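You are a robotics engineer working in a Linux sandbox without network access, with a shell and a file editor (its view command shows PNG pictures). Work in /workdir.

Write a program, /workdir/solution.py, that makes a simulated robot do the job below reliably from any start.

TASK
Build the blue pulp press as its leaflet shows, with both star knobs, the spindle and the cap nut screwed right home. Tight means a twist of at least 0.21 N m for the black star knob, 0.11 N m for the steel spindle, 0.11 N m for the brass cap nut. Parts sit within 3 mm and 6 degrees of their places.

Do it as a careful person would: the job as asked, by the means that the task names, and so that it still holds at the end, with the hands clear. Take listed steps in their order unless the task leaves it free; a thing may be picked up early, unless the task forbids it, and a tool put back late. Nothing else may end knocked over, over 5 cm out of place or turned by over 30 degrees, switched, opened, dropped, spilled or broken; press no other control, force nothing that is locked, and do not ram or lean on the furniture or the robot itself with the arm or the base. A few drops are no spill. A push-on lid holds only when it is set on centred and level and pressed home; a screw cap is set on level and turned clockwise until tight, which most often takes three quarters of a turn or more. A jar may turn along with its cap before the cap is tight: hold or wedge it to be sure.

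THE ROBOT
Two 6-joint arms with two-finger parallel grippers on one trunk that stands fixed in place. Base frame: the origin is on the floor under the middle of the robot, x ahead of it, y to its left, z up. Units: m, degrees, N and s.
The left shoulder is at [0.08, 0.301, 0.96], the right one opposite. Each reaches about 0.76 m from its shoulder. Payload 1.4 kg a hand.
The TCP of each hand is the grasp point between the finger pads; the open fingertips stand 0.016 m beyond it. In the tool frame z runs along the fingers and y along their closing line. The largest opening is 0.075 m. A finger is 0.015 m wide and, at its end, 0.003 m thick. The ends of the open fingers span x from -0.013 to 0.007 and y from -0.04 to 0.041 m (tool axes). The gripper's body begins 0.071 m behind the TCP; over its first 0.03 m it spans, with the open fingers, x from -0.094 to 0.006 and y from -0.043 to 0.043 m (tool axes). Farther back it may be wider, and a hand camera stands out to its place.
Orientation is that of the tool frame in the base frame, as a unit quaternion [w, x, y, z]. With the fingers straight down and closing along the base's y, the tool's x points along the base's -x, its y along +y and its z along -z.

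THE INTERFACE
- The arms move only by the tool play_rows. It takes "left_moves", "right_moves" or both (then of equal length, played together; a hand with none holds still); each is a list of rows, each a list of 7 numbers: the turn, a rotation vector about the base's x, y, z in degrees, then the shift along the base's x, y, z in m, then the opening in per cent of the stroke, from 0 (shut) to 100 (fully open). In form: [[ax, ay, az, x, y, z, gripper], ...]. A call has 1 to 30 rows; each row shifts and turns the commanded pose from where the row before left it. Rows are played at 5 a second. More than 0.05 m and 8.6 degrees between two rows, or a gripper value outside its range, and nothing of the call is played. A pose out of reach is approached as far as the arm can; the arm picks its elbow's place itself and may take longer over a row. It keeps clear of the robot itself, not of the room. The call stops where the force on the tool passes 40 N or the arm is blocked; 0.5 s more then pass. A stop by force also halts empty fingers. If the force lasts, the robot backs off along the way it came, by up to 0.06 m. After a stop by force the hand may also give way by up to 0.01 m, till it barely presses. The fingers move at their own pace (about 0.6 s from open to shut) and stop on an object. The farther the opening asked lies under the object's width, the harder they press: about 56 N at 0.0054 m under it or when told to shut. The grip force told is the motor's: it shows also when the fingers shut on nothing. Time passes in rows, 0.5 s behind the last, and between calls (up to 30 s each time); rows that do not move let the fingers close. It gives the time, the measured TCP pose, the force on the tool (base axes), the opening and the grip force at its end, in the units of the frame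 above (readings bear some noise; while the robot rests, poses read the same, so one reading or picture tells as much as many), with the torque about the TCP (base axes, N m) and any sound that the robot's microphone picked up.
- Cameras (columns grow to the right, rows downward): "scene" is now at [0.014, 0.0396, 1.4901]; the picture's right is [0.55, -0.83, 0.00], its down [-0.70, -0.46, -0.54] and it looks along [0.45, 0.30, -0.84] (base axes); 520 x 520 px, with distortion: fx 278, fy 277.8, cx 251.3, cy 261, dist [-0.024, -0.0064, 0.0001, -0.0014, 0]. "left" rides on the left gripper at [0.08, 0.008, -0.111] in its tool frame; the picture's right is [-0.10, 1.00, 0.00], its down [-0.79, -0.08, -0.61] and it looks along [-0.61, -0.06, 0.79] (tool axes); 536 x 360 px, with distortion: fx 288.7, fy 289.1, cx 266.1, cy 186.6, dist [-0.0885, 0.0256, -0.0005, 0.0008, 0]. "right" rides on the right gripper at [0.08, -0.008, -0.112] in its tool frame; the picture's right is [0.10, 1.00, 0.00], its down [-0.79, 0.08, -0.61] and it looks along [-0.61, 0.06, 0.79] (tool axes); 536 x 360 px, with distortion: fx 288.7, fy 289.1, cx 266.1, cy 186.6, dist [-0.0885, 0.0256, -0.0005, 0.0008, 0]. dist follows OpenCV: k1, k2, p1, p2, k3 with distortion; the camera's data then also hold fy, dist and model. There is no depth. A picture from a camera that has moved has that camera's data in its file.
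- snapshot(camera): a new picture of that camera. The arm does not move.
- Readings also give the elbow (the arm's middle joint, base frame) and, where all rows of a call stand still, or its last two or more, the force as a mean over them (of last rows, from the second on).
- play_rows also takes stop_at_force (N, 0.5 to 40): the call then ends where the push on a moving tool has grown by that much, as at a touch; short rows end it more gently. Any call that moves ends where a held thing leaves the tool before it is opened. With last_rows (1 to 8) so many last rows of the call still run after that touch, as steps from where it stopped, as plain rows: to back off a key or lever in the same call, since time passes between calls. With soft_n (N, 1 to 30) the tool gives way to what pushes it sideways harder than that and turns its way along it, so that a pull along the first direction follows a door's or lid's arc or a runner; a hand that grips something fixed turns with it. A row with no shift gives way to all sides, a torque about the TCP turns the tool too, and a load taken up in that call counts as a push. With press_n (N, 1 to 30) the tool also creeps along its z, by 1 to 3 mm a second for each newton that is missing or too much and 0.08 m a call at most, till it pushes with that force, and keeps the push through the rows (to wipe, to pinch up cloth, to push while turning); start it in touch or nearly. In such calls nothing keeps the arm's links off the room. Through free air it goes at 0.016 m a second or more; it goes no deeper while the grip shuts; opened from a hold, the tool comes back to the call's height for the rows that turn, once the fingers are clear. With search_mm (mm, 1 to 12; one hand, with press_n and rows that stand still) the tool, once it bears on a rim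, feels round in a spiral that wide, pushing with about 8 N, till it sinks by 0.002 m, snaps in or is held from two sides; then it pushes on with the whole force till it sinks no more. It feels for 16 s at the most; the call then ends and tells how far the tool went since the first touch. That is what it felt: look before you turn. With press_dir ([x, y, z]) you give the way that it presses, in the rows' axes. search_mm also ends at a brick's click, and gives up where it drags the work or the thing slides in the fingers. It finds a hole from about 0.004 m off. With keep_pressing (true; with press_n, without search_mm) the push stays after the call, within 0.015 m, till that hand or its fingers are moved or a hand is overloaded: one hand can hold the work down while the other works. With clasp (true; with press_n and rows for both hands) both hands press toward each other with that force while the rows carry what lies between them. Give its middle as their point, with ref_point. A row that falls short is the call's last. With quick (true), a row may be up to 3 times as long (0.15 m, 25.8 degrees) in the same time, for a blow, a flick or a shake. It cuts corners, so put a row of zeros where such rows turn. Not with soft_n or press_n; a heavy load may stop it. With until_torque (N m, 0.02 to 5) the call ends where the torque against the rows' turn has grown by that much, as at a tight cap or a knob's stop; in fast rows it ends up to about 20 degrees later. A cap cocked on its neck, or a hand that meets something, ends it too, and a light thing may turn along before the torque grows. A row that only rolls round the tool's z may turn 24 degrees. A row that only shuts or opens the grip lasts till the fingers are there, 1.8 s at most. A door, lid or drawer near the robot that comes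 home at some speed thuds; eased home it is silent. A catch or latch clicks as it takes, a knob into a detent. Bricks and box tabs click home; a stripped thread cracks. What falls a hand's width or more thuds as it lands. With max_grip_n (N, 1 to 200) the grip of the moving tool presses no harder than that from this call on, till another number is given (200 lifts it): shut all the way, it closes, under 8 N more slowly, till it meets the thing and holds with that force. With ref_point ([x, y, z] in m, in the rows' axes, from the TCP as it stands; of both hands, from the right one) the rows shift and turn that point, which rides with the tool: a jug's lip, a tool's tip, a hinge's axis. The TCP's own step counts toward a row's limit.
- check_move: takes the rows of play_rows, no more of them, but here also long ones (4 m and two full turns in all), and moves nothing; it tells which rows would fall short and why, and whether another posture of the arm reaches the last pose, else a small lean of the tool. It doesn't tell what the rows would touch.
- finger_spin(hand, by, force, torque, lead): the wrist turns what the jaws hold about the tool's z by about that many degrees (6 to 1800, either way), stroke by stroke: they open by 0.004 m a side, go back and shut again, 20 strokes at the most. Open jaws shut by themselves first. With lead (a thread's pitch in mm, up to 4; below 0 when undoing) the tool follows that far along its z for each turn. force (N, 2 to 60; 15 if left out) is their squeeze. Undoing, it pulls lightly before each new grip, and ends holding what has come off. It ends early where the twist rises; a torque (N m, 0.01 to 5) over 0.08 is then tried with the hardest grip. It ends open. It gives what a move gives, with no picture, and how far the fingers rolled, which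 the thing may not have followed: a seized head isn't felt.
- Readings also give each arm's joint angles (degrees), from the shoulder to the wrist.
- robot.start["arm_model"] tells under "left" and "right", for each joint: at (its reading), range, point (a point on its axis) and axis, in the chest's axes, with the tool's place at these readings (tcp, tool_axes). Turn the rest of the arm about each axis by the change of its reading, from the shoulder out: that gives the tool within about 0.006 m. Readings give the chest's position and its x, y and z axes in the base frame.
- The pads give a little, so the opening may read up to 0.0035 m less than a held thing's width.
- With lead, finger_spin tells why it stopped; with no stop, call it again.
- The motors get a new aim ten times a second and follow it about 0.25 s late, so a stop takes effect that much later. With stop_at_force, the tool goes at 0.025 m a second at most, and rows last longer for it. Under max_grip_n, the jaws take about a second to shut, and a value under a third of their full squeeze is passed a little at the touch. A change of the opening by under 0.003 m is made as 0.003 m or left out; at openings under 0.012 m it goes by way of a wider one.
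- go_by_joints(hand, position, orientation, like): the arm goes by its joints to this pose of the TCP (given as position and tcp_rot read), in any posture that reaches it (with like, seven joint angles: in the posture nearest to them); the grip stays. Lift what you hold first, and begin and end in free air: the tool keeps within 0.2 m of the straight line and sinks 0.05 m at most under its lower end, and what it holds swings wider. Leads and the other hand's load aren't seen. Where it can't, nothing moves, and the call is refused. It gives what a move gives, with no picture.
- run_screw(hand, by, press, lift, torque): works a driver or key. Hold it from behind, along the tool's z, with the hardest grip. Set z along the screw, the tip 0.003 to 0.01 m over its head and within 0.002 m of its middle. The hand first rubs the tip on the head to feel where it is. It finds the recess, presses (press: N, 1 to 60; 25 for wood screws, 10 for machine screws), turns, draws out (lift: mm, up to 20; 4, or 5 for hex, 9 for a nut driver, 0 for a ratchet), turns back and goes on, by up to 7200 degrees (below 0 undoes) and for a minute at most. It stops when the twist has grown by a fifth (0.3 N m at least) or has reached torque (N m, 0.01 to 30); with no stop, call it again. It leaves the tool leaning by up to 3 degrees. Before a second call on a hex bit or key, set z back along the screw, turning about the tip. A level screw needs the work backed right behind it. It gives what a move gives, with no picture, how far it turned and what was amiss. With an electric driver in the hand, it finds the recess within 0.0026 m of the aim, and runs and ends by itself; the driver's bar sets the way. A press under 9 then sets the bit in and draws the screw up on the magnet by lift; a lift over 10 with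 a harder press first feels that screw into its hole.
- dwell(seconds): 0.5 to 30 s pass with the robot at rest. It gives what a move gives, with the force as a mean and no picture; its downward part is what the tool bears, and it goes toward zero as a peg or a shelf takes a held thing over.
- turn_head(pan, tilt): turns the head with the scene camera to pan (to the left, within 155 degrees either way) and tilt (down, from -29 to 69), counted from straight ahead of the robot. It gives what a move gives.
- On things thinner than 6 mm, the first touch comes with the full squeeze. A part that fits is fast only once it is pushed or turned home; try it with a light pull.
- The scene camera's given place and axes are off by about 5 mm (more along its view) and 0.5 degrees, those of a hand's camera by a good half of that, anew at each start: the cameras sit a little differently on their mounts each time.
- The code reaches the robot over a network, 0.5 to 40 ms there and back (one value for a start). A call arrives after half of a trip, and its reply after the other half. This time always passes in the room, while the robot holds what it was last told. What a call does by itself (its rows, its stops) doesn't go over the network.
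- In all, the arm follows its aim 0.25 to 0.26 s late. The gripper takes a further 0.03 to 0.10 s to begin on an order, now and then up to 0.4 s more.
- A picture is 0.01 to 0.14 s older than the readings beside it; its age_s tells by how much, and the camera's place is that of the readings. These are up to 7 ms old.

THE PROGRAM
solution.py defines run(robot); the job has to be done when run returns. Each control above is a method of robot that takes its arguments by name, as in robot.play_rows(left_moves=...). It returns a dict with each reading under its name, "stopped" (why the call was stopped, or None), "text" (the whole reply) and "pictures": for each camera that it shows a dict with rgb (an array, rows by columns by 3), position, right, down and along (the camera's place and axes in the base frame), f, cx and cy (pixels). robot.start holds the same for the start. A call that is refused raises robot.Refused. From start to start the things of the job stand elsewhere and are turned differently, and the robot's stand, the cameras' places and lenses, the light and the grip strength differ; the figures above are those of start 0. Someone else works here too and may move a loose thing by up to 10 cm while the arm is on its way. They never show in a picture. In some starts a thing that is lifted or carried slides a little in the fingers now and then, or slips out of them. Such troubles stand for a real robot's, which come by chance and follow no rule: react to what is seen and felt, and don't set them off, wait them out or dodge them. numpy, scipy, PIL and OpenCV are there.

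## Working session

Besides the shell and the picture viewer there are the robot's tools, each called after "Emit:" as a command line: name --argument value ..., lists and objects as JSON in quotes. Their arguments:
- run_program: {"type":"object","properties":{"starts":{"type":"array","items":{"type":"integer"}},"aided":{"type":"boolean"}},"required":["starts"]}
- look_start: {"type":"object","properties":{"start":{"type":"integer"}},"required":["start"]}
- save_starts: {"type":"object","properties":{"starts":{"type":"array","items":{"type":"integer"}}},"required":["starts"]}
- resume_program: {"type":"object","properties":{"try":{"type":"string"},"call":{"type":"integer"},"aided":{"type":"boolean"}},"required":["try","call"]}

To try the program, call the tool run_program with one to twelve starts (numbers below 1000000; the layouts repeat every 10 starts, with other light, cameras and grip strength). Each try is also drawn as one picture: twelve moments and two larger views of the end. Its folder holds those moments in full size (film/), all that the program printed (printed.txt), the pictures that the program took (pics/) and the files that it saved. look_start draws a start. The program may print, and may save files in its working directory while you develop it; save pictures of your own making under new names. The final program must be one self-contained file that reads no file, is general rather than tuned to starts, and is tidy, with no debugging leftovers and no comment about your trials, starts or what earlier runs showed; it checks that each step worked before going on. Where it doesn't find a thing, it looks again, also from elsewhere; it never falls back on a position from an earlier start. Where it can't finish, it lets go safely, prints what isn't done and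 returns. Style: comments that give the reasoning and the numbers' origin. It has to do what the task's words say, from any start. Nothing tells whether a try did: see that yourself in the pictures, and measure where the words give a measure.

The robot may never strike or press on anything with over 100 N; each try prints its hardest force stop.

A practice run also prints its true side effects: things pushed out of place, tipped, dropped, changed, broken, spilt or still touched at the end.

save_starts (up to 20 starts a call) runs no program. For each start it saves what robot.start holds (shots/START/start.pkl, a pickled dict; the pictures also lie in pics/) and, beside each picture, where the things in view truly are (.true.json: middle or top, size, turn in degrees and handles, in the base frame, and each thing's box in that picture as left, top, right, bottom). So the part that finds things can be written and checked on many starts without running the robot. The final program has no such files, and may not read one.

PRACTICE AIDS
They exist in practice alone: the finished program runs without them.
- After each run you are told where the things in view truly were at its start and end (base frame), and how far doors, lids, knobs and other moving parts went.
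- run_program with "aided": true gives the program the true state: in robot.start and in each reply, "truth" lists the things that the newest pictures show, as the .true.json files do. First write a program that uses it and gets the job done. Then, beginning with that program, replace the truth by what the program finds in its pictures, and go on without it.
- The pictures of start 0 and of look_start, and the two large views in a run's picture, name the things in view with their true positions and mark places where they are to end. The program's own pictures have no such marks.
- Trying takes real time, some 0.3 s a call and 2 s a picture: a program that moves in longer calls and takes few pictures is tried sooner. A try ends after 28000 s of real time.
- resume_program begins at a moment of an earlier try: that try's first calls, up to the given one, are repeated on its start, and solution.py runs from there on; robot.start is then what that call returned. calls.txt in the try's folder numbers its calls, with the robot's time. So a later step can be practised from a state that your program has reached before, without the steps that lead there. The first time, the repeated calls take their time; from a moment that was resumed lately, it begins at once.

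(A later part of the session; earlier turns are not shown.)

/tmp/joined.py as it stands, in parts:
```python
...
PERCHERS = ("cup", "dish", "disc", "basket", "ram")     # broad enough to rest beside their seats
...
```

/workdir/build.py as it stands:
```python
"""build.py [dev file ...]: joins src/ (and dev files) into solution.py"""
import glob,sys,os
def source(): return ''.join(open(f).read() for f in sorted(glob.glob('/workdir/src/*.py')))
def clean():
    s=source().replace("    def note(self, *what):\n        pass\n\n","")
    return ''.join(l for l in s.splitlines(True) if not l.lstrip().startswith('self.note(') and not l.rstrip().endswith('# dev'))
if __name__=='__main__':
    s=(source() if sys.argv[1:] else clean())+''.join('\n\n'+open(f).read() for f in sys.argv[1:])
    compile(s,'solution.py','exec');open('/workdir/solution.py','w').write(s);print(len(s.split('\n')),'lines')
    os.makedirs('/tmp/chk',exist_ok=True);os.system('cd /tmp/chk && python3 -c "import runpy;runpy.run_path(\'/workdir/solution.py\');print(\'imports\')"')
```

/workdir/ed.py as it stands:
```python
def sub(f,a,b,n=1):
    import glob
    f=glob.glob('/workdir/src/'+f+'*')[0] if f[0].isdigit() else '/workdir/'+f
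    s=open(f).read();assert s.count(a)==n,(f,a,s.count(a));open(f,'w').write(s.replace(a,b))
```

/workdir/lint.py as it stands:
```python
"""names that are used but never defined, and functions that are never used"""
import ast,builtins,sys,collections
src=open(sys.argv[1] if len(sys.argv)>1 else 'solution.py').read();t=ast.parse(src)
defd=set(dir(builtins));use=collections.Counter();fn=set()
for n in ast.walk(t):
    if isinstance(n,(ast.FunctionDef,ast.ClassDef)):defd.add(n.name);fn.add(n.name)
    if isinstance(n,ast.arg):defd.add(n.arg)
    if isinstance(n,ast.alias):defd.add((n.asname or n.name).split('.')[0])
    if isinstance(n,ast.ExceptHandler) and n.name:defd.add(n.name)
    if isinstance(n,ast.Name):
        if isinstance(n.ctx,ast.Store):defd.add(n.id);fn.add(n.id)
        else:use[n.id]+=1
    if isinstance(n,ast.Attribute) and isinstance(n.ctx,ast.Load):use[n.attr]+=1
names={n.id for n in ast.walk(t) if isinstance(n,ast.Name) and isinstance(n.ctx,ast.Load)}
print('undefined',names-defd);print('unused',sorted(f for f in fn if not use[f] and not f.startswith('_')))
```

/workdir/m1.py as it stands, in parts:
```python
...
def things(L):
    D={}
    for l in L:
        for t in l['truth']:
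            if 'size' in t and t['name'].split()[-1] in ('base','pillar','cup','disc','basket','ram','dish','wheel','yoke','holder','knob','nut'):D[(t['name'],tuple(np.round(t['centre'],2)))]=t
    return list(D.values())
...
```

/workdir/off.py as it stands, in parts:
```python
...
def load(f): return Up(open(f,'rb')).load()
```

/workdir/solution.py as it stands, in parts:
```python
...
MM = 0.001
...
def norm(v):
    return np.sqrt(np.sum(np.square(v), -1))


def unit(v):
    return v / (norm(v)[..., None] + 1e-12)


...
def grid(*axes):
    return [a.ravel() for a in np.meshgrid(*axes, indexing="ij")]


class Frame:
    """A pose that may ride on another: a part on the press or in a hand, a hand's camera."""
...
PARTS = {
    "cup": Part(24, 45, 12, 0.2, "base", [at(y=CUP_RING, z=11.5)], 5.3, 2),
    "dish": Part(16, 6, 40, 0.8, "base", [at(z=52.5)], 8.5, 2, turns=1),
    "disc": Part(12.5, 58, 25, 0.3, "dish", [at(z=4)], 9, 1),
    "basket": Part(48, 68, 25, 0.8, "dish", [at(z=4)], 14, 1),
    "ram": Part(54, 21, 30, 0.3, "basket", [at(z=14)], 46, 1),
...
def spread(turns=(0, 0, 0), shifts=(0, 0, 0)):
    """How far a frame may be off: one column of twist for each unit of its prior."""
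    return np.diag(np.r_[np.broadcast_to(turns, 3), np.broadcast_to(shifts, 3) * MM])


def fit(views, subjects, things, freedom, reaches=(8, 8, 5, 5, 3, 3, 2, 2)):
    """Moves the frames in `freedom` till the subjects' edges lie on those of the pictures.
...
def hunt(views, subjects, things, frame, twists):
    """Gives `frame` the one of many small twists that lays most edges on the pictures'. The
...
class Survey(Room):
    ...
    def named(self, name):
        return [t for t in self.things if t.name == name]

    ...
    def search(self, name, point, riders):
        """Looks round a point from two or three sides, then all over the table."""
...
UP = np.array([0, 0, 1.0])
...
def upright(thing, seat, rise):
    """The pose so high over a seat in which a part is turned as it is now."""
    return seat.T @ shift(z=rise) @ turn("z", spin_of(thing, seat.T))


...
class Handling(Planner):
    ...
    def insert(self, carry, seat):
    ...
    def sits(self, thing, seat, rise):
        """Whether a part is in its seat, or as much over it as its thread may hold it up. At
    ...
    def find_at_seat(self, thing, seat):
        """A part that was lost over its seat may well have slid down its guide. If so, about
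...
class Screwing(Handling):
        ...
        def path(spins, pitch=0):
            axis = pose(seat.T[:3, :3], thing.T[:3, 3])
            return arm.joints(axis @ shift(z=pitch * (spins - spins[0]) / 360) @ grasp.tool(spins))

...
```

```bash
cd /workdir && python3 - <<'E'
from ed import sub
sub('80','''        """Makes sure that a part is where it was put, `rise` over its seat."""
''','''        """Makes sure that a part is where it was put, `rise` over its seat. A broad one shows
        0.6 of its edges or more there, but up to 0.4 even when it's perched beside it."""
''')
sub('80','''        if found < 0.36:
''','''        if found < (0.5 if thing.name in PERCHERS else 0.36):
''')
sub('80','''        the middle. Among so many poses, chance finds 0.15 more of the edges than at the seat."""
        x, y = grid(*[np.arange(-13.5, 14, 1.5) * MM] * 2)
        aside, entry = np.c_[x, y, 0 * x], PARTS[thing.name].entry * MM
        starts, fits = [upright(thing, seat, entry - sunk * MM) for sunk in (0, 2.5, 5)], []
        for thing.T, slope in itertools.product(starts, range(-16, 17, 8)):
            hunt(views, [thing], self.things, thing, np.c_[slope * unit(np.cross(UP, aside)), aside])
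            found, in_view, _ = fit(views, [thing], self.things, {thing: spread(3, 1.5)},
                                    (4, 3, 3, 2, 2))
            fits.append((found[thing] * (in_view[thing] > 15) - 0.15, thing.T))
''','''        the middle. Among so many poses, chance finds 0.18 more of the edges than at the seat."""
        x, y = grid(*[np.arange(-13.5, 14, 1.5) * MM] * 2)      # as far as the dish lets the disc
        aside, entry = np.c_[x, y, 0 * x], PARTS[thing.name].entry * MM
        starts, fits = [upright(thing, seat, entry - sunk * MM) for sunk in (0, 2.5, 5)], []
        for T, slope in itertools.product(starts, range(-16, 17, 8)):
            thing.T, tilts = T, slope * unit(np.cross(UP, aside))
            hunt(views, [thing], self.things, thing, np.c_[tilts, aside])
            found, in_view, _ = fit(views, [thing], self.things, {thing: spread(3, 1.5)},
                                    (4, 3, 3, 2, 2))
            fits.append((found[thing] * (in_view[thing] > 15) - 0.18, thing.T))
''')
E
python3 build.py && python3 lint.py && awk 'length>100{print FILENAME": "FNR}' solution.py; diff solution.py old/solution_036.py
cat > /tmp/t4.py <<'E'
import sys;sys.path.insert(0,'/workdir')
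from off import *
import re
class K(Handling):
    def __init__(s):pass
    def glance(s,*a):return s.V.pop(0)
    def note(s,kind,*a):
        if kind=='at seat':print('   ',np.round(a[2][:2],2),round(max(a[2][2:]),2),a[3]*[1,1,1,1e3,1e3,1e3],end=' ')
for n in (160,161,163,164,165,166):
    d=f'/workdir/runs/038_start{n}';last=None
    for l in open(d+'/dev.txt'):
        m=re.search(r'sight #(\d+)',l)
        if m:last=int(m[1])
        m=re.search(r'\] set (\w+)',l)
        if not m:continue
        D=load(d+'/my/%03d.pkl'%last);k=K();k.things=D['things'];k.V=list(D['views']);k.floor=0;k.setbacks=1;k.base=k.things[0];name=m[1]
        if len(k.V)<2:continue
        t=k.named(name)[0];seat=Frame(PARTS[name].seats[0],k.named(PARTS[name].host)[0])
        print(n,name,l.split()[-1],end='');r=k.find_at_seat(t,seat);print(r,'sits',k.sits(t,seat,0),'true tilt',[x['tilt'] for x in D['truth'] if x['name'].endswith(name)])
E
(timeout 200 python3 /tmp/t4.py > /tmp/m1.txt 2>&1 & K=mishap timeout 200 python3 mock.py 1 > /tmp/m2.txt 2>&1; wait); cat /tmp/m1.txt /tmp/m2.txt
```

```text
imports
2917 lines
undefined set()
unused []
2244d2243
< PERCHERS = ("cup", "dish", "disc", "basket", "ram")     # broad enough to rest beside their seats
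2587,2588c2586
<         """Makes sure that a part is where it was put, `rise` over its seat. A broad one shows
<         0.6 of its edges or more there, but up to 0.4 even when it's perched beside it."""
---
>         """Makes sure that a part is where it was put, `rise` over its seat."""
2591c2589
<         if found < (0.5 if thing.name in PERCHERS else 0.36):
---
>         if found < 0.36:
2603,2604c2601,2602
<         """A part that was lost over its seat may well have slid down its guide, or be perched
<         on it. If so, about half of its edges or more show there; if not, a third at the most."""
---
>         """A part that was lost over its seat may well have slid down its guide. If so, about
>         half of its edges or more show there; if not, a third at the most."""
2619,2620d2616
<         if thing.name in PERCHERS:
<             fits += self.perches(views, thing, seat)
2623,2636d2618
< 
<     def perches(self, views, thing, seat):
<         """Fits of a part that has missed its guide: it lies off centre, and slopes to or from
<         the middle. Among so many poses, chance finds 0.18 more of the edges than at the seat."""
<         x, y = grid(*[np.arange(-13.5, 14, 1.5) * MM] * 2)      # as far as the dish lets the disc
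<         aside, entry = np.c_[x, y, 0 * x], PARTS[thing.name].entry * MM
<         starts, fits = [upright(thing, seat, entry - sunk * MM) for sunk in (0, 2.5, 5)], []
<         for T, slope in itertools.product(starts, range(-16, 17, 8)):
<             thing.T, tilts = T, slope * unit(np.cross(UP, aside))
<             hunt(views, [thing], self.things, thing, np.c_[tilts, aside])
<             found, in_view, _ = fit(views, [thing], self.things, {thing: spread(3, 1.5)},
<                                     (4, 3, 3, 2, 2))
<             fits.append((found[thing] * (in_view[thing] > 15) - 0.18, thing.T))
<         return fits
160 dish 0.82    [0.82 0.82] 0.6 [-0.29 -0.02  0.72 -0.51 -0.66  0.2 ] True sits True true tilt [0]
160 disc 0.29    [0.23 0.25] 0.74 [ 0.34  7.65 -7.07  6.65  0.13  7.11] True sits False true tilt [8]
160 disc 0.28    [0.14 0.14] 0.7 [-3.58 13.34 20.28  2.07  7.33  6.96] True sits False true tilt [14]
161 dish 0.84    [0.84 0.84] 0.38 [ 0.    0.15  0.2  -0.58  0.39 -0.19] True sits True true tilt [0]
161 disc 0.30    [0.3  0.29] 0.66 [ 13.1    2.47 -29.63  -0.01  -6.54   6.62] True sits False true tilt [13]
161 disc 0.35    [0.29 0.29] 0.7 [-11.19 -10.06  83.37  -7.66   0.88   6.47] True sits False true tilt [13]
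161 disc 0.24    [0.21 0.21] 0.66 [  3.91  12.69 -23.03  11.21   4.77   6.98] True sits False true tilt [14]
163 dish 0.73    [0.73 0.73] 0.31 [-0.14  0.1  -0.62 -0.05 -0.69 -0.12] True sits True true tilt [0]
163 disc 0.26    [0.17 0.17] 0.72 [ -7.37   0.43 -82.77   5.11   5.01   7.27] True sits False true tilt [7]
163 disc 0.33    [0.32 0.32] 0.7 [   5.66  -17.05 -141.57   -3.57    5.47    6.71] True sits False true tilt [13]
163 disc 0.19    [0.16 0.21] 0.71 [  5.64 -14.19  95.3    2.77  -7.32   6.95] True sits False true tilt [14]
164 cup 0.39    [0.38 0.39] 0.67 [ -3.88 -11.23  30.66   7.96  -0.4    4.07] True sits False true tilt [12]
164 cup 0.78    [0.47 0.66] 0.62 [-6.87 -0.54 29.81  1.6  -4.21  2.63] True sits False true tilt [10]
164 cup 0.79    [0.79 0.79] 0.61 [ 0.06 -0.19 30.84  0.32  0.73  0.43] True sits True true tilt [0]
164 dish 0.81    [0.82 0.82] 0.28 [ 0.06  0.29  0.45 -0.83 -0.06 -0.14] True sits True true tilt [0]
165 cup 0.79    [0.67 0.8 ] 0.64 [  1.81   6.22 -22.09  -2.86   1.68   2.58] True sits False true tilt [7]
165 cup 0.90    [0.91 0.9 ] 0.72 [ -0.1   -0.2  -24.17   0.56   0.19   0.22] True sits True true tilt [0]
165 dish 0.78    [0.78 0.78] 0.28 [ 0.16 -0.01 -0.45 -0.38 -0.49 -0.19] True sits True true tilt [0]
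165 dish 0.41    [0.31 0.31] 0.58 [ 0.81  7.44  0.79 -4.94  0.54  5.2 ] True sits False true tilt [7]
165 dish 0.73    [0.74 0.74] 0.21 [ 0.02  0.26 -2.35 -0.52 -0.71 -0.14] True sits True true tilt [0]
166 dish 0.77    [0.77 0.77] 0.57 [-0.19 -0.14  0.25  0.39 -0.18 -0.29] True sits True true tilt [0]
166 disc 0.89    [0.89 0.89] 0.71 [-0.05 -0.64 67.56  0.1  -0.31 -0.01] True sits True true tilt [0]
166 basket 0.75    [0.77 0.77] 0.18 [ -0.2    0.32 -15.69   1.07   0.03  -0.75] True sits True true tilt [0]
166 basket 0.73    [0.73 0.73] 0.19 [ -0.17   0.41 -14.94   0.03  -0.19  -0.28] True sits True true tilt [0]
166 ram 0.73    [0.72 0.72] 0.21 [  0.6   -1.07 -37.9    1.28  -0.38  -0.15] True sits True true tilt [0]
layout 1
  t 1688 calls 810 pics 169 cpu 39
```

```bash
cd /workdir && python3 build.py && cp solution.py old/solution_039.py && rm -rf old/src_039 && cp -r src old/src_039 && grep -c "note(\|# dev\|open(" solution.py
```

```text
imports
2917 lines
0
```

Emit:
run_program --starts '[190,191,192,193,194,195,196,197,198,199]'

```text
start 190: the program ran to its end; ended at 2528 s after 1365 calls; force stops 0; side effects: none; picture: runs/039_start190/film.png
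truly, at the start (base frame, m): steel juice dish middle [0.208, 0.415, 0.751], turned -49.0 degrees; white drain disc middle [0.268, 0.284, 0.747], turned -45.0 degrees; steel press basket middle [0.422, 0.522, 0.77], turned -129.0 degrees; wooden ram middle [0.294, 0.58, 0.77], turned 126.0 degrees; steel pillar middle [0.435, 0.216, 0.78], turned 61.0 degrees; steel pillar middle [0.475, 0.473, 0.78], turned -34.0 degrees; blue yoke middle [0.39, 0.174, 0.751], turned 125.0 degrees; red hand wheel middle [0.521, 0.064, 0.752], turned -29.0 degrees; black star knob middle [0.639, 0.194, 0.75], turned 64.0 degrees; black star knob middle [0.547, 0.185, 0.75], turned -79.0 degrees; steel spindle middle [0.571, 0.36, 0.755], turned 88.0 degrees; brass cap nut middle [0.647, 0.305, 0.75], turned 17.0 degrees; blue press base middle [0.389, 0.361, 0.828], turned -45.0 degrees; yellow bottle middle [0.102, 0.611, 0.78], turned -44.0 degrees; pink bottle middle [0.153, 0.662, 0.78], turned -30.0 degrees; orange bottle middle [0.051, 0.56, 0.78], turned -58.0 degrees
truly, at the end (base frame, m): white drip cup middle [0.351, 0.325, 0.768], turned 48.0 degrees; steel juice dish middle [0.399, 0.371, 0.803], turned -45.0 degrees; steel press basket middle [0.41, 0.381, 0.826], turned -145.0 degrees; wooden ram middle [0.41, 0.382, 0.84], turned 103.0 degrees; steel pillar middle [0.463, 0.329, 0.842], turned 77.0 degrees; steel pillar middle [0.357, 0.435, 0.842], turned 3.0 degrees; blue yoke middle [0.41, 0.382, 0.893], turned 135.0 degrees; red hand wheel middle [0.41, 0.382, 0.936], turned 5.0 degrees; black star knob middle [0.463, 0.329, 0.91], turned 9.0 degrees; black star knob middle [0.357, 0.435, 0.91], turned -126.0 degrees; steel spindle middle [0.41, 0.382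, 0.915], turned 153.0 degrees; brass cap nut middle [0.41, 0.382, 0.958], turned 28.0 degrees; blue press base middle [0.389, 0.361, 0.828], turned -45.0 degrees
The left arm was hindered; trying again
The left arm was hindered; trying again
The press is built.

start 191: the program ran to its end; ended at 2759 s after 1446 calls; force stops 0; side effects: none; picture: runs/039_start191/film.png
truly, at the start (base frame, m): white drip cup middle [0.524, 0.176, 0.756], turned -126.0 degrees; steel juice dish middle [0.348, 0.139, 0.751], turned -38.0 degrees; white drain disc middle [0.341, -0.029, 0.747], turned -80.0 degrees; steel press basket middle [0.488, 0.05, 0.77], turned -118.0 degrees; wooden ram middle [0.61, 0.119, 0.77], turned 91.0 degrees; steel pillar middle [0.632, -0.111, 0.78], turned 50.0 degrees; steel pillar middle [0.669, -0.431, 0.78], turned -2.0 degrees; blue yoke middle [0.32, -0.203, 0.751], turned 100.0 degrees; red hand wheel middle [0.376, -0.469, 0.752], turned -169.0 degrees; black star knob middle [0.388, -0.346, 0.75], turned -22.0 degrees; steel spindle middle [0.615, -0.276, 0.755], turned 53.0 degrees; brass cap nut middle [0.52, -0.344, 0.75], turned -54.0 degrees; green bottle middle [0.346, 0.324, 0.78], turned -110.0 degrees; purple bottle middle [0.418, 0.324, 0.78], turned -96.0 degrees; orange bottle middle [0.382, 0.26, 0.78], turned -103.0 degrees; brown carton back bottom flap middle [0.364, 0.48, 0.751], turned to 0.0 degrees (shut 90.0, open 0.0)
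truly, at the end (base frame, m): white drip cup middle [0.428, -0.12, 0.768], turned -163.0 degrees; steel juice dish middle [0.495, -0.12, 0.803], turned -90.0 degrees; steel press basket middle [0.508, -0.12, 0.826], turned -85.0 degrees; wooden ram middle [0.507, -0.119, 0.84], turned 46.0 degrees; steel pillar middle [0.509, -0.045, 0.842], turned 20.0 degrees; steel pillar middle [0.51, -0.196, 0.842], turned -2.0 degrees; blue yoke middle [0.51, -0.119, 0.893], turned 90.0 degrees; red hand wheel middle [0.509, -0.12, 0.936], turned -135.0 degrees; black star knob middle [0.51, -0.045, 0.91], turned 80.0 degrees; black star knob middle [0.51, -0.195, 0.91], turned -77.0 degrees; steel spindle middle [0.51, -0.119, 0.915], turned -98.0 degrees; brass cap nut middle [0.51, -0.119, 0.958], turned 7.0 degrees; green bottle middle [0.346, 0.324, 0.78], turned -110.0 degrees; orange bottle middle [0.382, 0.26, 0.78], turned -103.0 degrees; purple bottle middle [0.418, 0.324, 0.78], turned -96.0 degrees; yellow bottle middle [0.454, 0.26, 0.78], turned -89.0 degrees
truly, parts that move: brown carton back bottom flap turns from 90 (shut) to 0 (open) degrees: 0 at the start, 0 to 0 on the way, 0 at the end
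The spindle is not where it was; trying again
The right arm stopped in row 8 (right hand): the held thing left the tool; the commanded pose is now the measured one; trying again
The right arm stopped in row 6 (right hand): the held thing left the tool; the commanded pose is now the measured one; trying again
The right arm stopped in row 8 (right hand): the held thing left the tool; the commanded pose is now the measured one; trying again
The press is built.

start 192: the program ran to its end; ended at 3244 s after 1719 calls; force stops 0; side effects: none; picture: runs/039_start192/film.png
truly, at the start (base frame, m): white drip cup middle [0.532, 0.23, 0.756], turned 104.0 degrees; steel juice dish middle [0.408, 0.15, 0.751], turned -176.0 degrees; white drain disc middle [0.369, -0.002, 0.747], turned 88.0 degrees; steel press basket middle [0.513, 0.135, 0.77], turned -82.0 degrees; wooden ram middle [0.627, 0.131, 0.77], turned 153.0 degrees; steel pillar middle [0.614, -0.318, 0.78], turned -168.0 degrees; blue yoke middle [0.395, -0.187, 0.751], turned -83.0 degrees; red hand wheel middle [0.423, -0.383, 0.752], turned 37.0 degrees; black star knob middle [0.476, -0.293, 0.75], turned 96.0 degrees; black star knob middle [0.537, -0.294, 0.75], turned -72.0 degrees; steel spindle middle [0.74, -0.087, 0.754], turned 140.0 degrees; brass cap nut middle [0.61, -0.364, 0.75], turned 51.0 degrees; green bottle middle [0.396, 0.374, 0.78], turned -110.0 degrees; orange bottle middle [0.432, 0.31, 0.78], turned -103.0 degrees; purple bottle middle [0.468, 0.374, 0.78], turned -96.0 degrees; brown carton back bottom flap middle [0.414, 0.53, 0.751], turned to 0.0 degrees (shut 90.0, open 0.0)
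truly, at the end (base frame, m): white drip cup middle [0.478, -0.069, 0.768], turned 59.0 degrees; steel juice dish middle [0.545, -0.069, 0.803], turned -91.0 degrees; steel press basket middle [0.559, -0.07, 0.826], turned -134.0 degrees; wooden ram middle [0.56, -0.07, 0.84], turned 146.0 degrees; steel pillar middle [0.56, -0.145, 0.842], turned -19.0 degrees; steel pillar middle [0.56, 0.005, 0.842], turned -108.0 degrees; blue yoke middle [0.56, -0.07, 0.893], turned -90.0 degrees; red hand wheel middle [0.56, -0.071, 0.936], turned 124.0 degrees; black star knob middle [0.56, 0.005, 0.91], turned -23.0 degrees; black star knob middle [0.56, -0.145, 0.91], turned -32.0 degrees; steel spindle middle [0.56, -0.07, 0.915], turned 151.0 degrees; brass cap nut middle [0.56, -0.07, 0.958], turned 98.0 degrees; green bottle middle [0.396, 0.374, 0.78], turned -110.0 degrees; orange bottle middle [0.432, 0.31, 0.78], turned -103.0 degrees; purple bottle middle [0.468, 0.374, 0.78], turned -96.0 degrees
truly, parts that move: brown carton back bottom flap turns from 90 (shut) to 0 (open) degrees: 0 at the start, 0 to 0 on the way, 0 at the end
There is less room round the spindle than it seemed; trying again
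The dish is not where it was; trying again
The press is not where it was; trying again
The knob is not seen in the hand; trying again
The fingers missed the spindle; trying again
The press is built.

start 193: the program ran to its end; ended at 2588 s after 1363 calls; force stops 0; side effects: none; picture: runs/039_start193/film.png
truly, at the start (base frame, m): white drip cup middle [0.509, 0.188, 0.756], turned -80.0 degrees; steel juice dish middle [0.394, 0.116, 0.751], turned -161.0 degrees; white drain disc middle [0.34, -0.103, 0.747], turned -6.0 degrees; steel press basket middle [0.524, 0.086, 0.77], turned -90.0 degrees; wooden ram middle [0.626, 0.243, 0.77], turned -139.0 degrees; steel pillar middle [0.349, -0.176, 0.78], turned -95.0 degrees; steel pillar middle [0.61, -0.304, 0.78], turned 170.0 degrees; blue yoke middle [0.353, -0.386, 0.751], turned -87.0 degrees; red hand wheel middle [0.661, -0.38, 0.752], turned -15.0 degrees; black star knob middle [0.412, -0.342, 0.75], turned -84.0 degrees; black star knob middle [0.497, -0.388, 0.75], turned -163.0 degrees; steel spindle middle [0.522, -0.238, 0.762], turned 27.0 degrees; brass cap nut middle [0.48, -0.458, 0.75], turned -127.0 degrees; wooden parts holder middle [0.505, -0.23, 0.763], turned -90.0 degrees; blue press base middle [0.481, -0.07, 0.828], turned -90.0 degrees; orange bottle middle [0.382, 0.31, 0.78], turned -103.0 degrees
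truly, at the end (base frame, m): white drip cup middle [0.427, -0.07, 0.768], turned -79.0 degrees; steel juice dish middle [0.495, -0.069, 0.803], turned -91.0 degrees; steel press basket middle [0.509, -0.069, 0.826], turned -29.0 degrees; wooden ram middle [0.509, -0.069, 0.84], turned 160.0 degrees; steel pillar middle [0.51, 0.004, 0.842], turned -44.0 degrees; steel pillar middle [0.509, -0.145, 0.842], turned -177.0 degrees; blue yoke middle [0.51, -0.069, 0.893], turned 90.0 degrees; red hand wheel middle [0.51, -0.069, 0.936], turned 11.0 degrees; black star knob middle [0.51, 0.005, 0.91], turned 8.0 degrees; black star knob middle [0.51, -0.145, 0.91], turned -54.0 degrees; steel spindle middle [0.51, -0.069, 0.915], turned 97.0 degrees; brass cap nut middle [0.51, -0.069, 0.958], turned -20.0 degrees; green bottle middle [0.346, 0.374, 0.78], turned -110.0 degrees; orange bottle middle [0.382, 0.31, 0.78], turned -103.0 degrees; purple bottle middle [0.418, 0.374, 0.78], turned -96.0 degrees; yellow bottle middle [0.454, 0.31, 0.78], turned -89.0 degrees
The dish is not where it was; trying again
The press is built.

start 194: the program ran to its end; ended at 2497 s after 1355 calls; force stops 0; side effects: none; picture: runs/039_start194/film.png
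truly, at the start (base frame, m): white drip cup middle [0.674, 0.211, 0.756], turned 176.0 degrees; steel juice dish middle [0.354, 0.253, 0.751], turned -7.0 degrees; white drain disc middle [0.393, 0.135, 0.747], turned -108.0 degrees; steel press basket middle [0.499, 0.167, 0.77], turned -115.0 degrees; wooden ram middle [0.623, 0.124, 0.77], turned -59.0 degrees; steel pillar middle [0.375, -0.267, 0.78], turned -172.0 degrees; steel pillar middle [0.54, -0.283, 0.78], turned 89.0 degrees; blue yoke middle [0.353, -0.122, 0.751], turned -93.0 degrees; red hand wheel middle [0.378, -0.354, 0.752], turned 112.0 degrees; black star knob middle [0.467, -0.241, 0.75], turned -179.0 degrees; black star knob middle [0.573, -0.385, 0.75], turned -144.0 degrees; steel spindle middle [0.628, -0.234, 0.755], turned 86.0 degrees; brass cap nut middle [0.634, -0.331, 0.75], turned -14.0 degrees; green bottle middle [0.346, 0.424, 0.78], turned -110.0 degrees; orange bottle middle [0.382, 0.36, 0.78], turned -103.0 degrees; purple bottle middle [0.418, 0.424, 0.78], turned -96.0 degrees
truly, at the end (base frame, m): white drip cup middle [0.428, -0.019, 0.768], turned -152.0 degrees; steel juice dish middle [0.495, -0.02, 0.803], turned -90.0 degrees; steel press basket middle [0.508, -0.02, 0.826], turned -86.0 degrees; wooden ram middle [0.508, -0.019, 0.84], turned -67.0 degrees; steel pillar middle [0.51, 0.055, 0.842], turned -98.0 degrees; steel pillar middle [0.51, -0.095, 0.842], turned 156.0 degrees; blue yoke middle [0.51, -0.019, 0.893], turned -90.0 degrees; red hand wheel middle [0.51, -0.02, 0.936], turned -157.0 degrees; black star knob middle [0.51, 0.055, 0.91], turned 170.0 degrees; black star knob middle [0.51, -0.095, 0.91], turned -68.0 degrees; steel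 spindle middle [0.51, -0.019, 0.915], turned 113.0 degrees; brass cap nut middle [0.51, -0.019, 0.958], turned 41.0 degrees; green bottle middle [0.346, 0.424, 0.78], turned -110.0 degrees; orange bottle middle [0.382, 0.36, 0.78], turned -103.0 degrees; purple bottle middle [0.418, 0.424, 0.78], turned -96.0 degrees; yellow bottle middle [0.454, 0.36, 0.78], turned -89.0 degrees
The press is built.

start 195: the program ran to its end; ended at 2524 s after 1340 calls; force stops 0; side effects: none; picture: runs/039_start195/film.png
truly, at the start (base frame, m): white drip cup middle [0.451, 0.283, 0.756], turned 4.0 degrees; steel juice dish middle [0.402, 0.171, 0.751], turned 62.0 degrees; white drain disc middle [0.33, 0.027, 0.747], turned -89.0 degrees; steel press basket middle [0.582, 0.152, 0.77], turned -3.0 degrees; wooden ram middle [0.608, 0.273, 0.77], turned -44.0 degrees; steel pillar middle [0.402, -0.148, 0.78], turned -43.0 degrees; steel pillar middle [0.627, -0.054, 0.78], turned -95.0 degrees; blue yoke middle [0.335, -0.122, 0.751], turned -83.0 degrees; red hand wheel middle [0.369, -0.343, 0.752], turned -61.0 degrees; black star knob middle [0.458, -0.258, 0.75], turned 3.0 degrees; black star knob middle [0.53, -0.29, 0.75], turned 30.0 degrees; steel spindle middle [0.63, -0.213, 0.755], turned -85.0 degrees; brass cap nut middle [0.538, -0.375, 0.75], turned 37.0 degrees; blue press base middle [0.481, -0.02, 0.828], turned -90.0 degrees; orange bottle middle [0.382, 0.36, 0.78], turned -103.0 degrees; wooden parts holder middle [0.505, -0.18, 0.763], turned -90.0 degrees
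truly, at the end (base frame, m): white drip cup middle [0.428, -0.02, 0.768], turned -17.0 degrees; steel juice dish middle [0.495, -0.02, 0.803], turned -91.0 degrees; steel press basket middle [0.509, -0.019, 0.826], turned 34.0 degrees; wooden ram middle [0.509, -0.02, 0.84], turned -91.0 degrees; steel pillar middle [0.51, -0.095, 0.842], turned 10.0 degrees; steel pillar middle [0.51, 0.056, 0.842], turned -96.0 degrees; blue yoke middle [0.511, -0.02, 0.893], turned -90.0 degrees; red hand wheel middle [0.511, -0.02, 0.936], turned 2.0 degrees; black star knob middle [0.51, 0.055, 0.91], turned 87.0 degrees; black star knob middle [0.51, -0.095, 0.91], turned 104.0 degrees; steel spindle middle [0.511, -0.02, 0.915], turned -119.0 degrees; brass cap nut middle [0.511, -0.02, 0.958], turned 140.0 degrees; orange bottle middle [0.382, 0.36, 0.78], turned -103.0 degrees; green bottle middle [0.346, 0.424, 0.78], turned -110.0 degrees; purple bottle middle [0.418, 0.424, 0.78], turned -96.0 degrees; yellow bottle middle [0.454, 0.36, 0.78], turned -89.0 degrees
The wheel is not where it was; trying again
The press is built.

start 196: the program ran to its end; ended at 2651 s after 1425 calls; force stops 0; side effects: none; picture: runs/039_start196/film.png
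truly, at the start (base frame, m): white drip cup middle [0.401, 0.273, 0.756], turned -165.0 degrees; steel juice dish middle [0.397, 0.395, 0.751], turned 168.0 degrees; white drain disc middle [0.327, 0.187, 0.747], turned -89.0 degrees; steel press basket middle [0.511, 0.287, 0.77], turned -93.0 degrees; wooden ram middle [0.535, 0.427, 0.77], turned -176.0 degrees; steel pillar middle [0.647, 0.128, 0.78], turned -80.0 degrees; steel pillar middle [0.346, -0.144, 0.78], turned -25.0 degrees; blue yoke middle [0.346, 0.008, 0.751], turned -92.0 degrees; red hand wheel middle [0.6, -0.221, 0.752], turned -80.0 degrees; black star knob middle [0.403, -0.233, 0.75], turned 136.0 degrees; black star knob middle [0.566, -0.134, 0.75], turned -120.0 degrees; steel spindle middle [0.635, -0.06, 0.755], turned 172.0 degrees; brass cap nut middle [0.642, -0.129, 0.75], turned 169.0 degrees; blue press base middle [0.481, 0.13, 0.828], turned -90.0 degrees; wooden parts holder middle [0.463, -0.041, 0.763], turned -81.0 degrees; orange bottle middle [0.382, 0.51, 0.78], turned -103.0 degrees
truly, at the end (base frame, m): white drip cup middle [0.427, 0.131, 0.768], turned -104.0 degrees; steel juice dish middle [0.495, 0.13, 0.803], turned -90.0 degrees; steel press basket middle [0.509, 0.131, 0.826], turned -108.0 degrees; wooden ram middle [0.51, 0.13, 0.84], turned 130.0 degrees; steel pillar middle [0.51, 0.205, 0.842], turned -72.0 degrees; steel pillar middle [0.509, 0.055, 0.842], turned 28.0 degrees; blue yoke middle [0.51, 0.13, 0.893], turned -91.0 degrees; red hand wheel middle [0.509, 0.13, 0.936], turned -18.0 degrees; black star knob middle [0.51, 0.055, 0.91], turned 110.0 degrees; black star knob middle [0.51, 0.205, 0.91], turned -165.0 degrees; steel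 spindle middle [0.51, 0.13, 0.915], turned -88.0 degrees; brass cap nut middle [0.51, 0.13, 0.958], turned -159.0 degrees
The fingers missed the spindle; trying again
The press is built.

start 197: the program ran to its end; ended at 2640 s after 1399 calls; force stops 0; side effects: none; picture: runs/039_start197/film.png
truly, at the start (base frame, m): steel juice dish middle [0.338, 0.242, 0.751], turned -132.0 degrees; white drain disc middle [0.345, 0.086, 0.747], turned -115.0 degrees; steel press basket middle [0.476, 0.185, 0.77], turned -167.0 degrees; wooden ram middle [0.512, 0.308, 0.77], turned 81.0 degrees; steel pillar middle [0.503, -0.17, 0.78], turned 39.0 degrees; steel pillar middle [0.597, 0.052, 0.78], turned -100.0 degrees; blue yoke middle [0.329, -0.063, 0.751], turned -91.0 degrees; red hand wheel middle [0.364, -0.28, 0.752], turned -97.0 degrees; black star knob middle [0.468, -0.343, 0.75], turned -132.0 degrees; black star knob middle [0.488, -0.278, 0.75], turned -18.0 degrees; steel spindle middle [0.608, -0.123, 0.755], turned -104.0 degrees; brass cap nut middle [0.485, -0.216, 0.75], turned 117.0 degrees; wooden parts holder middle [0.505, -0.13, 0.763], turned -90.0 degrees; blue press base middle [0.481, 0.03, 0.828], turned -90.0 degrees; orange bottle middle [0.382, 0.41, 0.78], turned -103.0 degrees; yellow bottle middle [0.454, 0.41, 0.78], turned -89.0 degrees
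truly, at the end (base frame, m): white drip cup middle [0.428, 0.031, 0.768], turned 131.0 degrees; steel juice dish middle [0.497, 0.03, 0.803], turned -90.0 degrees; steel press basket middle [0.511, 0.03, 0.826], turned -137.0 degrees; wooden ram middle [0.509, 0.03, 0.84], turned 29.0 degrees; steel pillar middle [0.51, -0.045, 0.842], turned 107.0 degrees; steel pillar middle [0.51, 0.105, 0.842], turned -77.0 degrees; blue yoke middle [0.51, 0.03, 0.893], turned -90.0 degrees; red hand wheel middle [0.51, 0.029, 0.936], turned -29.0 degrees; black star knob middle [0.51, -0.045, 0.91], turned -30.0 degrees; black star knob middle [0.51, 0.105, 0.91], turned 59.0 degrees; steel spindle middle [0.51, 0.03, 0.915], turned -74.0 degrees; brass cap nut middle [0.51, 0.03, 0.958], turned -173.0 degrees; orange bottle middle [0.382, 0.41, 0.78], turned -103.0 degrees; green bottle middle [0.346, 0.474, 0.78], turned -110.0 degrees; yellow bottle middle [0.454, 0.41, 0.78], turned -89.0 degrees; purple bottle middle [0.418, 0.474, 0.78], turned -96.0 degrees
The disc is not seen in its place; trying again
The press is built.

start 198: the program ran to its end; ended at 2702 s after 1512 calls; force stops 0; side effects: none; picture: runs/039_start198/film.png
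truly, at the start (base frame, m): white drip cup middle [0.582, 0.022, 0.756], turned 13.0 degrees; steel juice dish middle [0.399, 0.115, 0.751], turned 80.0 degrees; white drain disc middle [0.388, 0.001, 0.747], turned -82.0 degrees; steel press basket middle [0.538, 0.128, 0.77], turned 45.0 degrees; wooden ram middle [0.691, 0.187, 0.77], turned -34.0 degrees; steel pillar middle [0.418, -0.176, 0.78], turned -103.0 degrees; steel pillar middle [0.355, -0.125, 0.78], turned 2.0 degrees; blue yoke middle [0.358, -0.315, 0.751], turned 83.0 degrees; red hand wheel middle [0.464, -0.47, 0.752], turned -127.0 degrees; black star knob middle [0.483, -0.368, 0.75], turned -20.0 degrees; black star knob middle [0.447, -0.289, 0.75], turned 84.0 degrees; steel spindle middle [0.661, -0.271, 0.755], turned -5.0 degrees; brass cap nut middle [0.62, -0.405, 0.75], turned -128.0 degrees; green bottle middle [0.396, 0.324, 0.78], turned -110.0 degrees; brown carton back bottom flap middle [0.414, 0.48, 0.751], turned to 0.0 degrees (shut 90.0, open 0.0); purple bottle middle [0.468, 0.324, 0.78], turned -96.0 degrees
truly, at the end (base frame, m): white drip cup middle [0.478, -0.12, 0.768], turned 4.0 degrees; steel juice dish middle [0.546, -0.12, 0.803], turned -90.0 degrees; steel press basket middle [0.56, -0.12, 0.826], turned -9.0 degrees; wooden ram middle [0.559, -0.12, 0.84], turned -81.0 degrees; steel pillar middle [0.559, -0.195, 0.842], turned -51.0 degrees; steel pillar middle [0.561, -0.045, 0.842], turned 38.0 degrees; blue yoke middle [0.561, -0.12, 0.893], turned 90.0 degrees; red hand wheel middle [0.561, -0.12, 0.936], turned -33.0 degrees; black star knob middle [0.56, -0.195, 0.91], turned 83.0 degrees; black star knob middle [0.56, -0.045, 0.91], turned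 175.0 degrees; steel spindle middle [0.561, -0.12, 0.915], turned 141.0 degrees; brass cap nut middle [0.561, -0.12, 0.958], turned -96.0 degrees; green bottle middle [0.396, 0.324, 0.78], turned -110.0 degrees; orange bottle middle [0.432, 0.26, 0.78], turned -103.0 degrees; purple bottle middle [0.468, 0.324, 0.78], turned -96.0 degrees
truly, parts that move: brown carton back bottom flap turns from 90 (shut) to 0 (open) degrees: 0 at the start, 0 to 0 on the way, 0 at the end
The press is not where it was; trying again
The press is built.

start 199: the program ran to its end; ended at 2733 s after 1485 calls; force stops 0; side effects: none; picture: runs/039_start199/film.png
truly, at the start (base frame, m): white drip cup middle [0.505, 0.437, 0.756], turned -136.0 degrees; steel juice dish middle [0.265, 0.357, 0.751], turned -67.0 degrees; white drain disc middle [0.307, 0.243, 0.747], turned -42.0 degrees; steel press basket middle [0.378, 0.435, 0.77], turned -45.0 degrees; wooden ram middle [0.34, 0.568, 0.77], turned -36.0 degrees; steel pillar middle [0.444, 0.048, 0.78], turned 75.0 degrees; steel pillar middle [0.328, 0.172, 0.78], turned -39.0 degrees; blue yoke middle [0.443, 0.13, 0.751], turned -41.0 degrees; red hand wheel middle [0.783, 0.227, 0.752], turned -94.0 degrees; black star knob middle [0.688, 0.064, 0.75], turned 40.0 degrees; black star knob middle [0.658, 0.298, 0.75], turned -43.0 degrees; steel spindle middle [0.551, 0.193, 0.754], turned -105.0 degrees; brass cap nut middle [0.617, 0.108, 0.75], turned -79.0 degrees; blue press base middle [0.46, 0.29, 0.828], turned -45.0 degrees; yellow bottle middle [0.173, 0.54, 0.78], turned -44.0 degrees; pink bottle middle [0.224, 0.591, 0.78], turned -30.0 degrees
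truly, at the end (base frame, m): white drip cup middle [0.423, 0.254, 0.768], turned -39.0 degrees; steel juice dish middle [0.47, 0.301, 0.803], turned -44.0 degrees; steel press basket middle [0.48, 0.311, 0.826], turned -52.0 degrees; wooden ram middle [0.481, 0.312, 0.84], turned -148.0 degrees; steel pillar middle [0.534, 0.258, 0.842], turned 120.0 degrees; steel pillar middle [0.427, 0.365, 0.842], turned -9.0 degrees; blue yoke middle [0.481, 0.312, 0.893], turned -45.0 degrees; red hand wheel middle [0.481, 0.312, 0.936], turned -90.0 degrees; black star knob middle [0.534, 0.258, 0.91], turned 5.0 degrees; black star knob middle [0.428, 0.364, 0.91], turned -69.0 degrees; steel spindle middle [0.481, 0.312, 0.915], turned 136.0 degrees; brass cap nut middle [0.481, 0.312, 0.958], turned -93.0 degrees; orange bottle middle [0.122, 0.489, 0.78], turned -58.0 degrees; yellow bottle middle [0.173, 0.54, 0.78], turned -44.0 degrees; green bottle middle [0.051, 0.509, 0.78], turned -65.0 degrees; blue press base middle [0.46, 0.29, 0.828], turned -45.0 degrees
The ram is not where it was; trying again
The press is built.
```

```bash
cd /workdir; cmp solution.py runs/039_start190/solution.py && cmp solution.py old/solution_039.py && echo "solution.py is the program that ran"
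python3 - <<'E'
import cv2,numpy as np,glob
ims=[]
for n in range(190,200):
    F=sorted(glob.glob(f'runs/039_start{n}/pics/*.png'),key=lambda f:int(f.split('/')[-1].split('_')[0]))
    a=cv2.resize(cv2.imread(F[-1]),(322,216))
    b=cv2.resize(cv2.imread(f'runs/039_start{n}/film.png')[440:550,1060:1180],(236,216),interpolation=cv2.INTER_CUBIC)
    c=np.hstack([b,a]);cv2.putText(c,str(n),(5,20),0,.7,(0,255,255),2);ims.append(c)
cv2.imwrite('/tmp/a.png',np.vstack([np.hstack(ims[i:i+2]) for i in range(0,10,2)]))
# true end places (mm) from the reply: knob, knob, basket, ram, wheel, nut
R={190:[(463,329),(357,435),(410,381),(410,382),(410,382),(410,382)],191:[(510,-45),(510,-195),(508,-120),(507,-119),(509,-120),(510,-119)],
192:[(560,5),(560,-145),(559,-70),(560,-70),(560,-71),(560,-70)],193:[(510,5),(510,-145),(509,-69),(509,-69),(510,-69),(510,-69)],
194:[(510,55),(510,-95),(508,-20),(508,-19),(510,-20),(510,-19)],195:[(510,55),(510,-95),(509,-19),(509,-20),(511,-20),(511,-20)],
196:[(510,55),(510,205),(509,131),(510,130),(509,130),(510,130)],197:[(510,-45),(510,105),(511,30),(509,30),(510,29),(510,30)],
198:[(560,-195),(560,-45),(560,-120),(559,-120),(561,-120),(561,-120)],199:[(534,258),(428,364),(480,311),(481,312),(481,312),(481,312)]}
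for n,v in R.items():
    v=np.array(v,float);ax=v[:2].mean(0);print(n,'off axis: basket, ram, wheel, nut',np.linalg.norm(v[2:]-ax,axis=1).round(1),'ram from basket',np.linalg.norm(v[3]-v[2]).round(1))
E
```

```text
solution.py is the program that ran
190 off axis: basket, ram, wheel, nut [1. 0. 0. 0.] ram from basket 1.0
191 off axis: basket, ram, wheel, nut [2.  3.2 1.  1. ] ram from basket 1.4
192 off axis: basket, ram, wheel, nut [1. 0. 1. 0.] ram from basket 1.0
193 off axis: basket, ram, wheel, nut [1.4 1.4 1.  1. ] ram from basket 0.0
194 off axis: basket, ram, wheel, nut [2.  2.2 0.  1. ] ram from basket 1.0
195 off axis: basket, ram, wheel, nut [1.4 1.  1.  1. ] ram from basket 1.0
196 off axis: basket, ram, wheel, nut [1.4 0.  1.  0. ] ram from basket 1.4
197 off axis: basket, ram, wheel, nut [1. 1. 1. 0.] ram from basket 2.0
198 off axis: basket, ram, wheel, nut [0. 1. 1. 1.] ram from basket 1.0
199 off axis: basket, ram, wheel, nut [1. 1. 1. 1.] ram from basket 1.4
```

View /tmp/a.png

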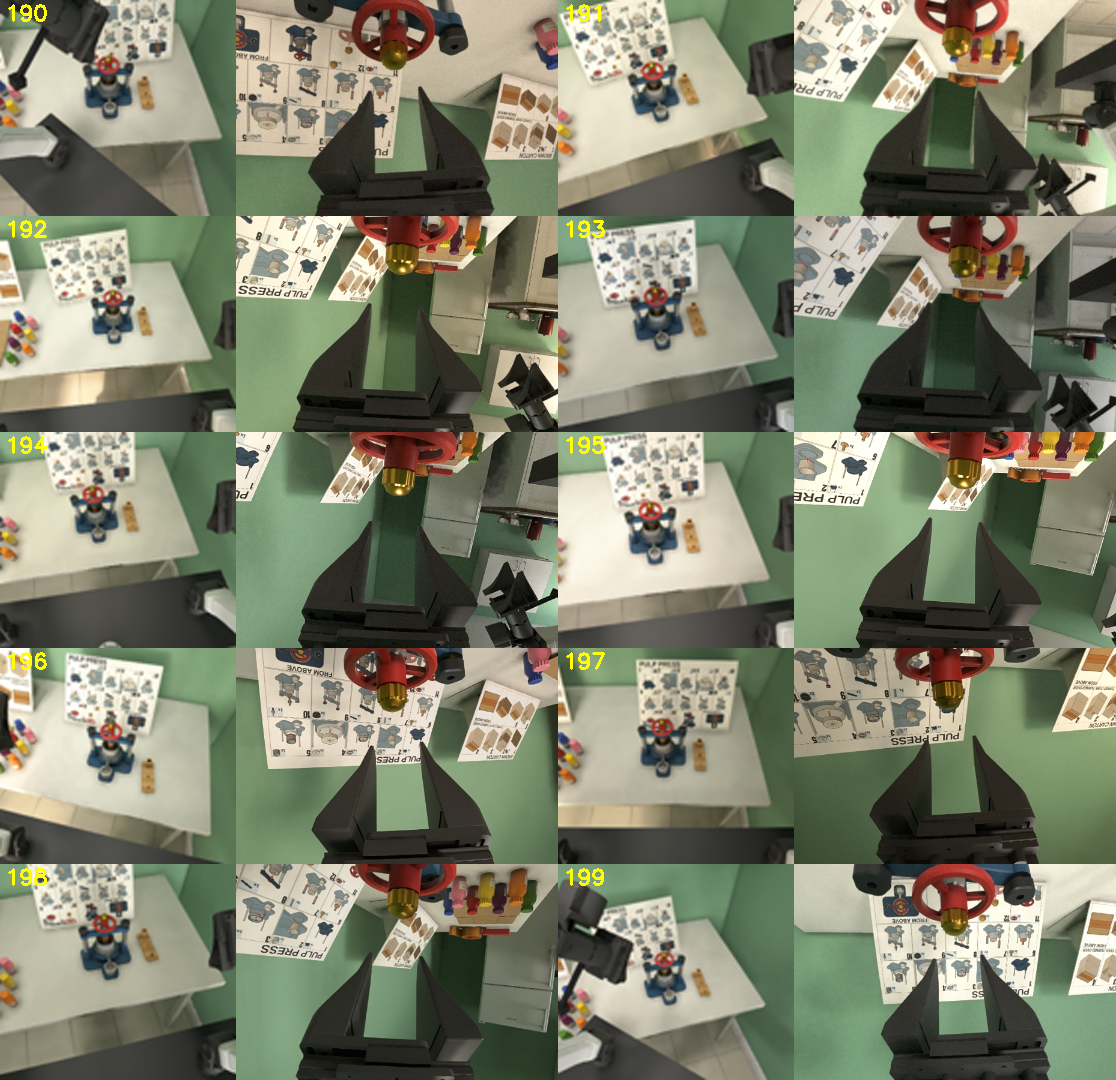

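```bash
cd /workdir && ls -la solution.py old/solution_039.py && cmp solution.py old/solution_039.py && echo same && python3 -m py_compile solution.py && echo compiles && wc -l solution.py && grep -nE "open\(|pickle|truth|imwrite|np\.load|np\.save" solution.py | head
```

```text
-rw-r--r-- 1 agent agent 145460 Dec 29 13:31 old/solution_039.py
-rw-r--r-- 1 agent agent 145460 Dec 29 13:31 solution.py
same
compiles
2916 solution.py
```

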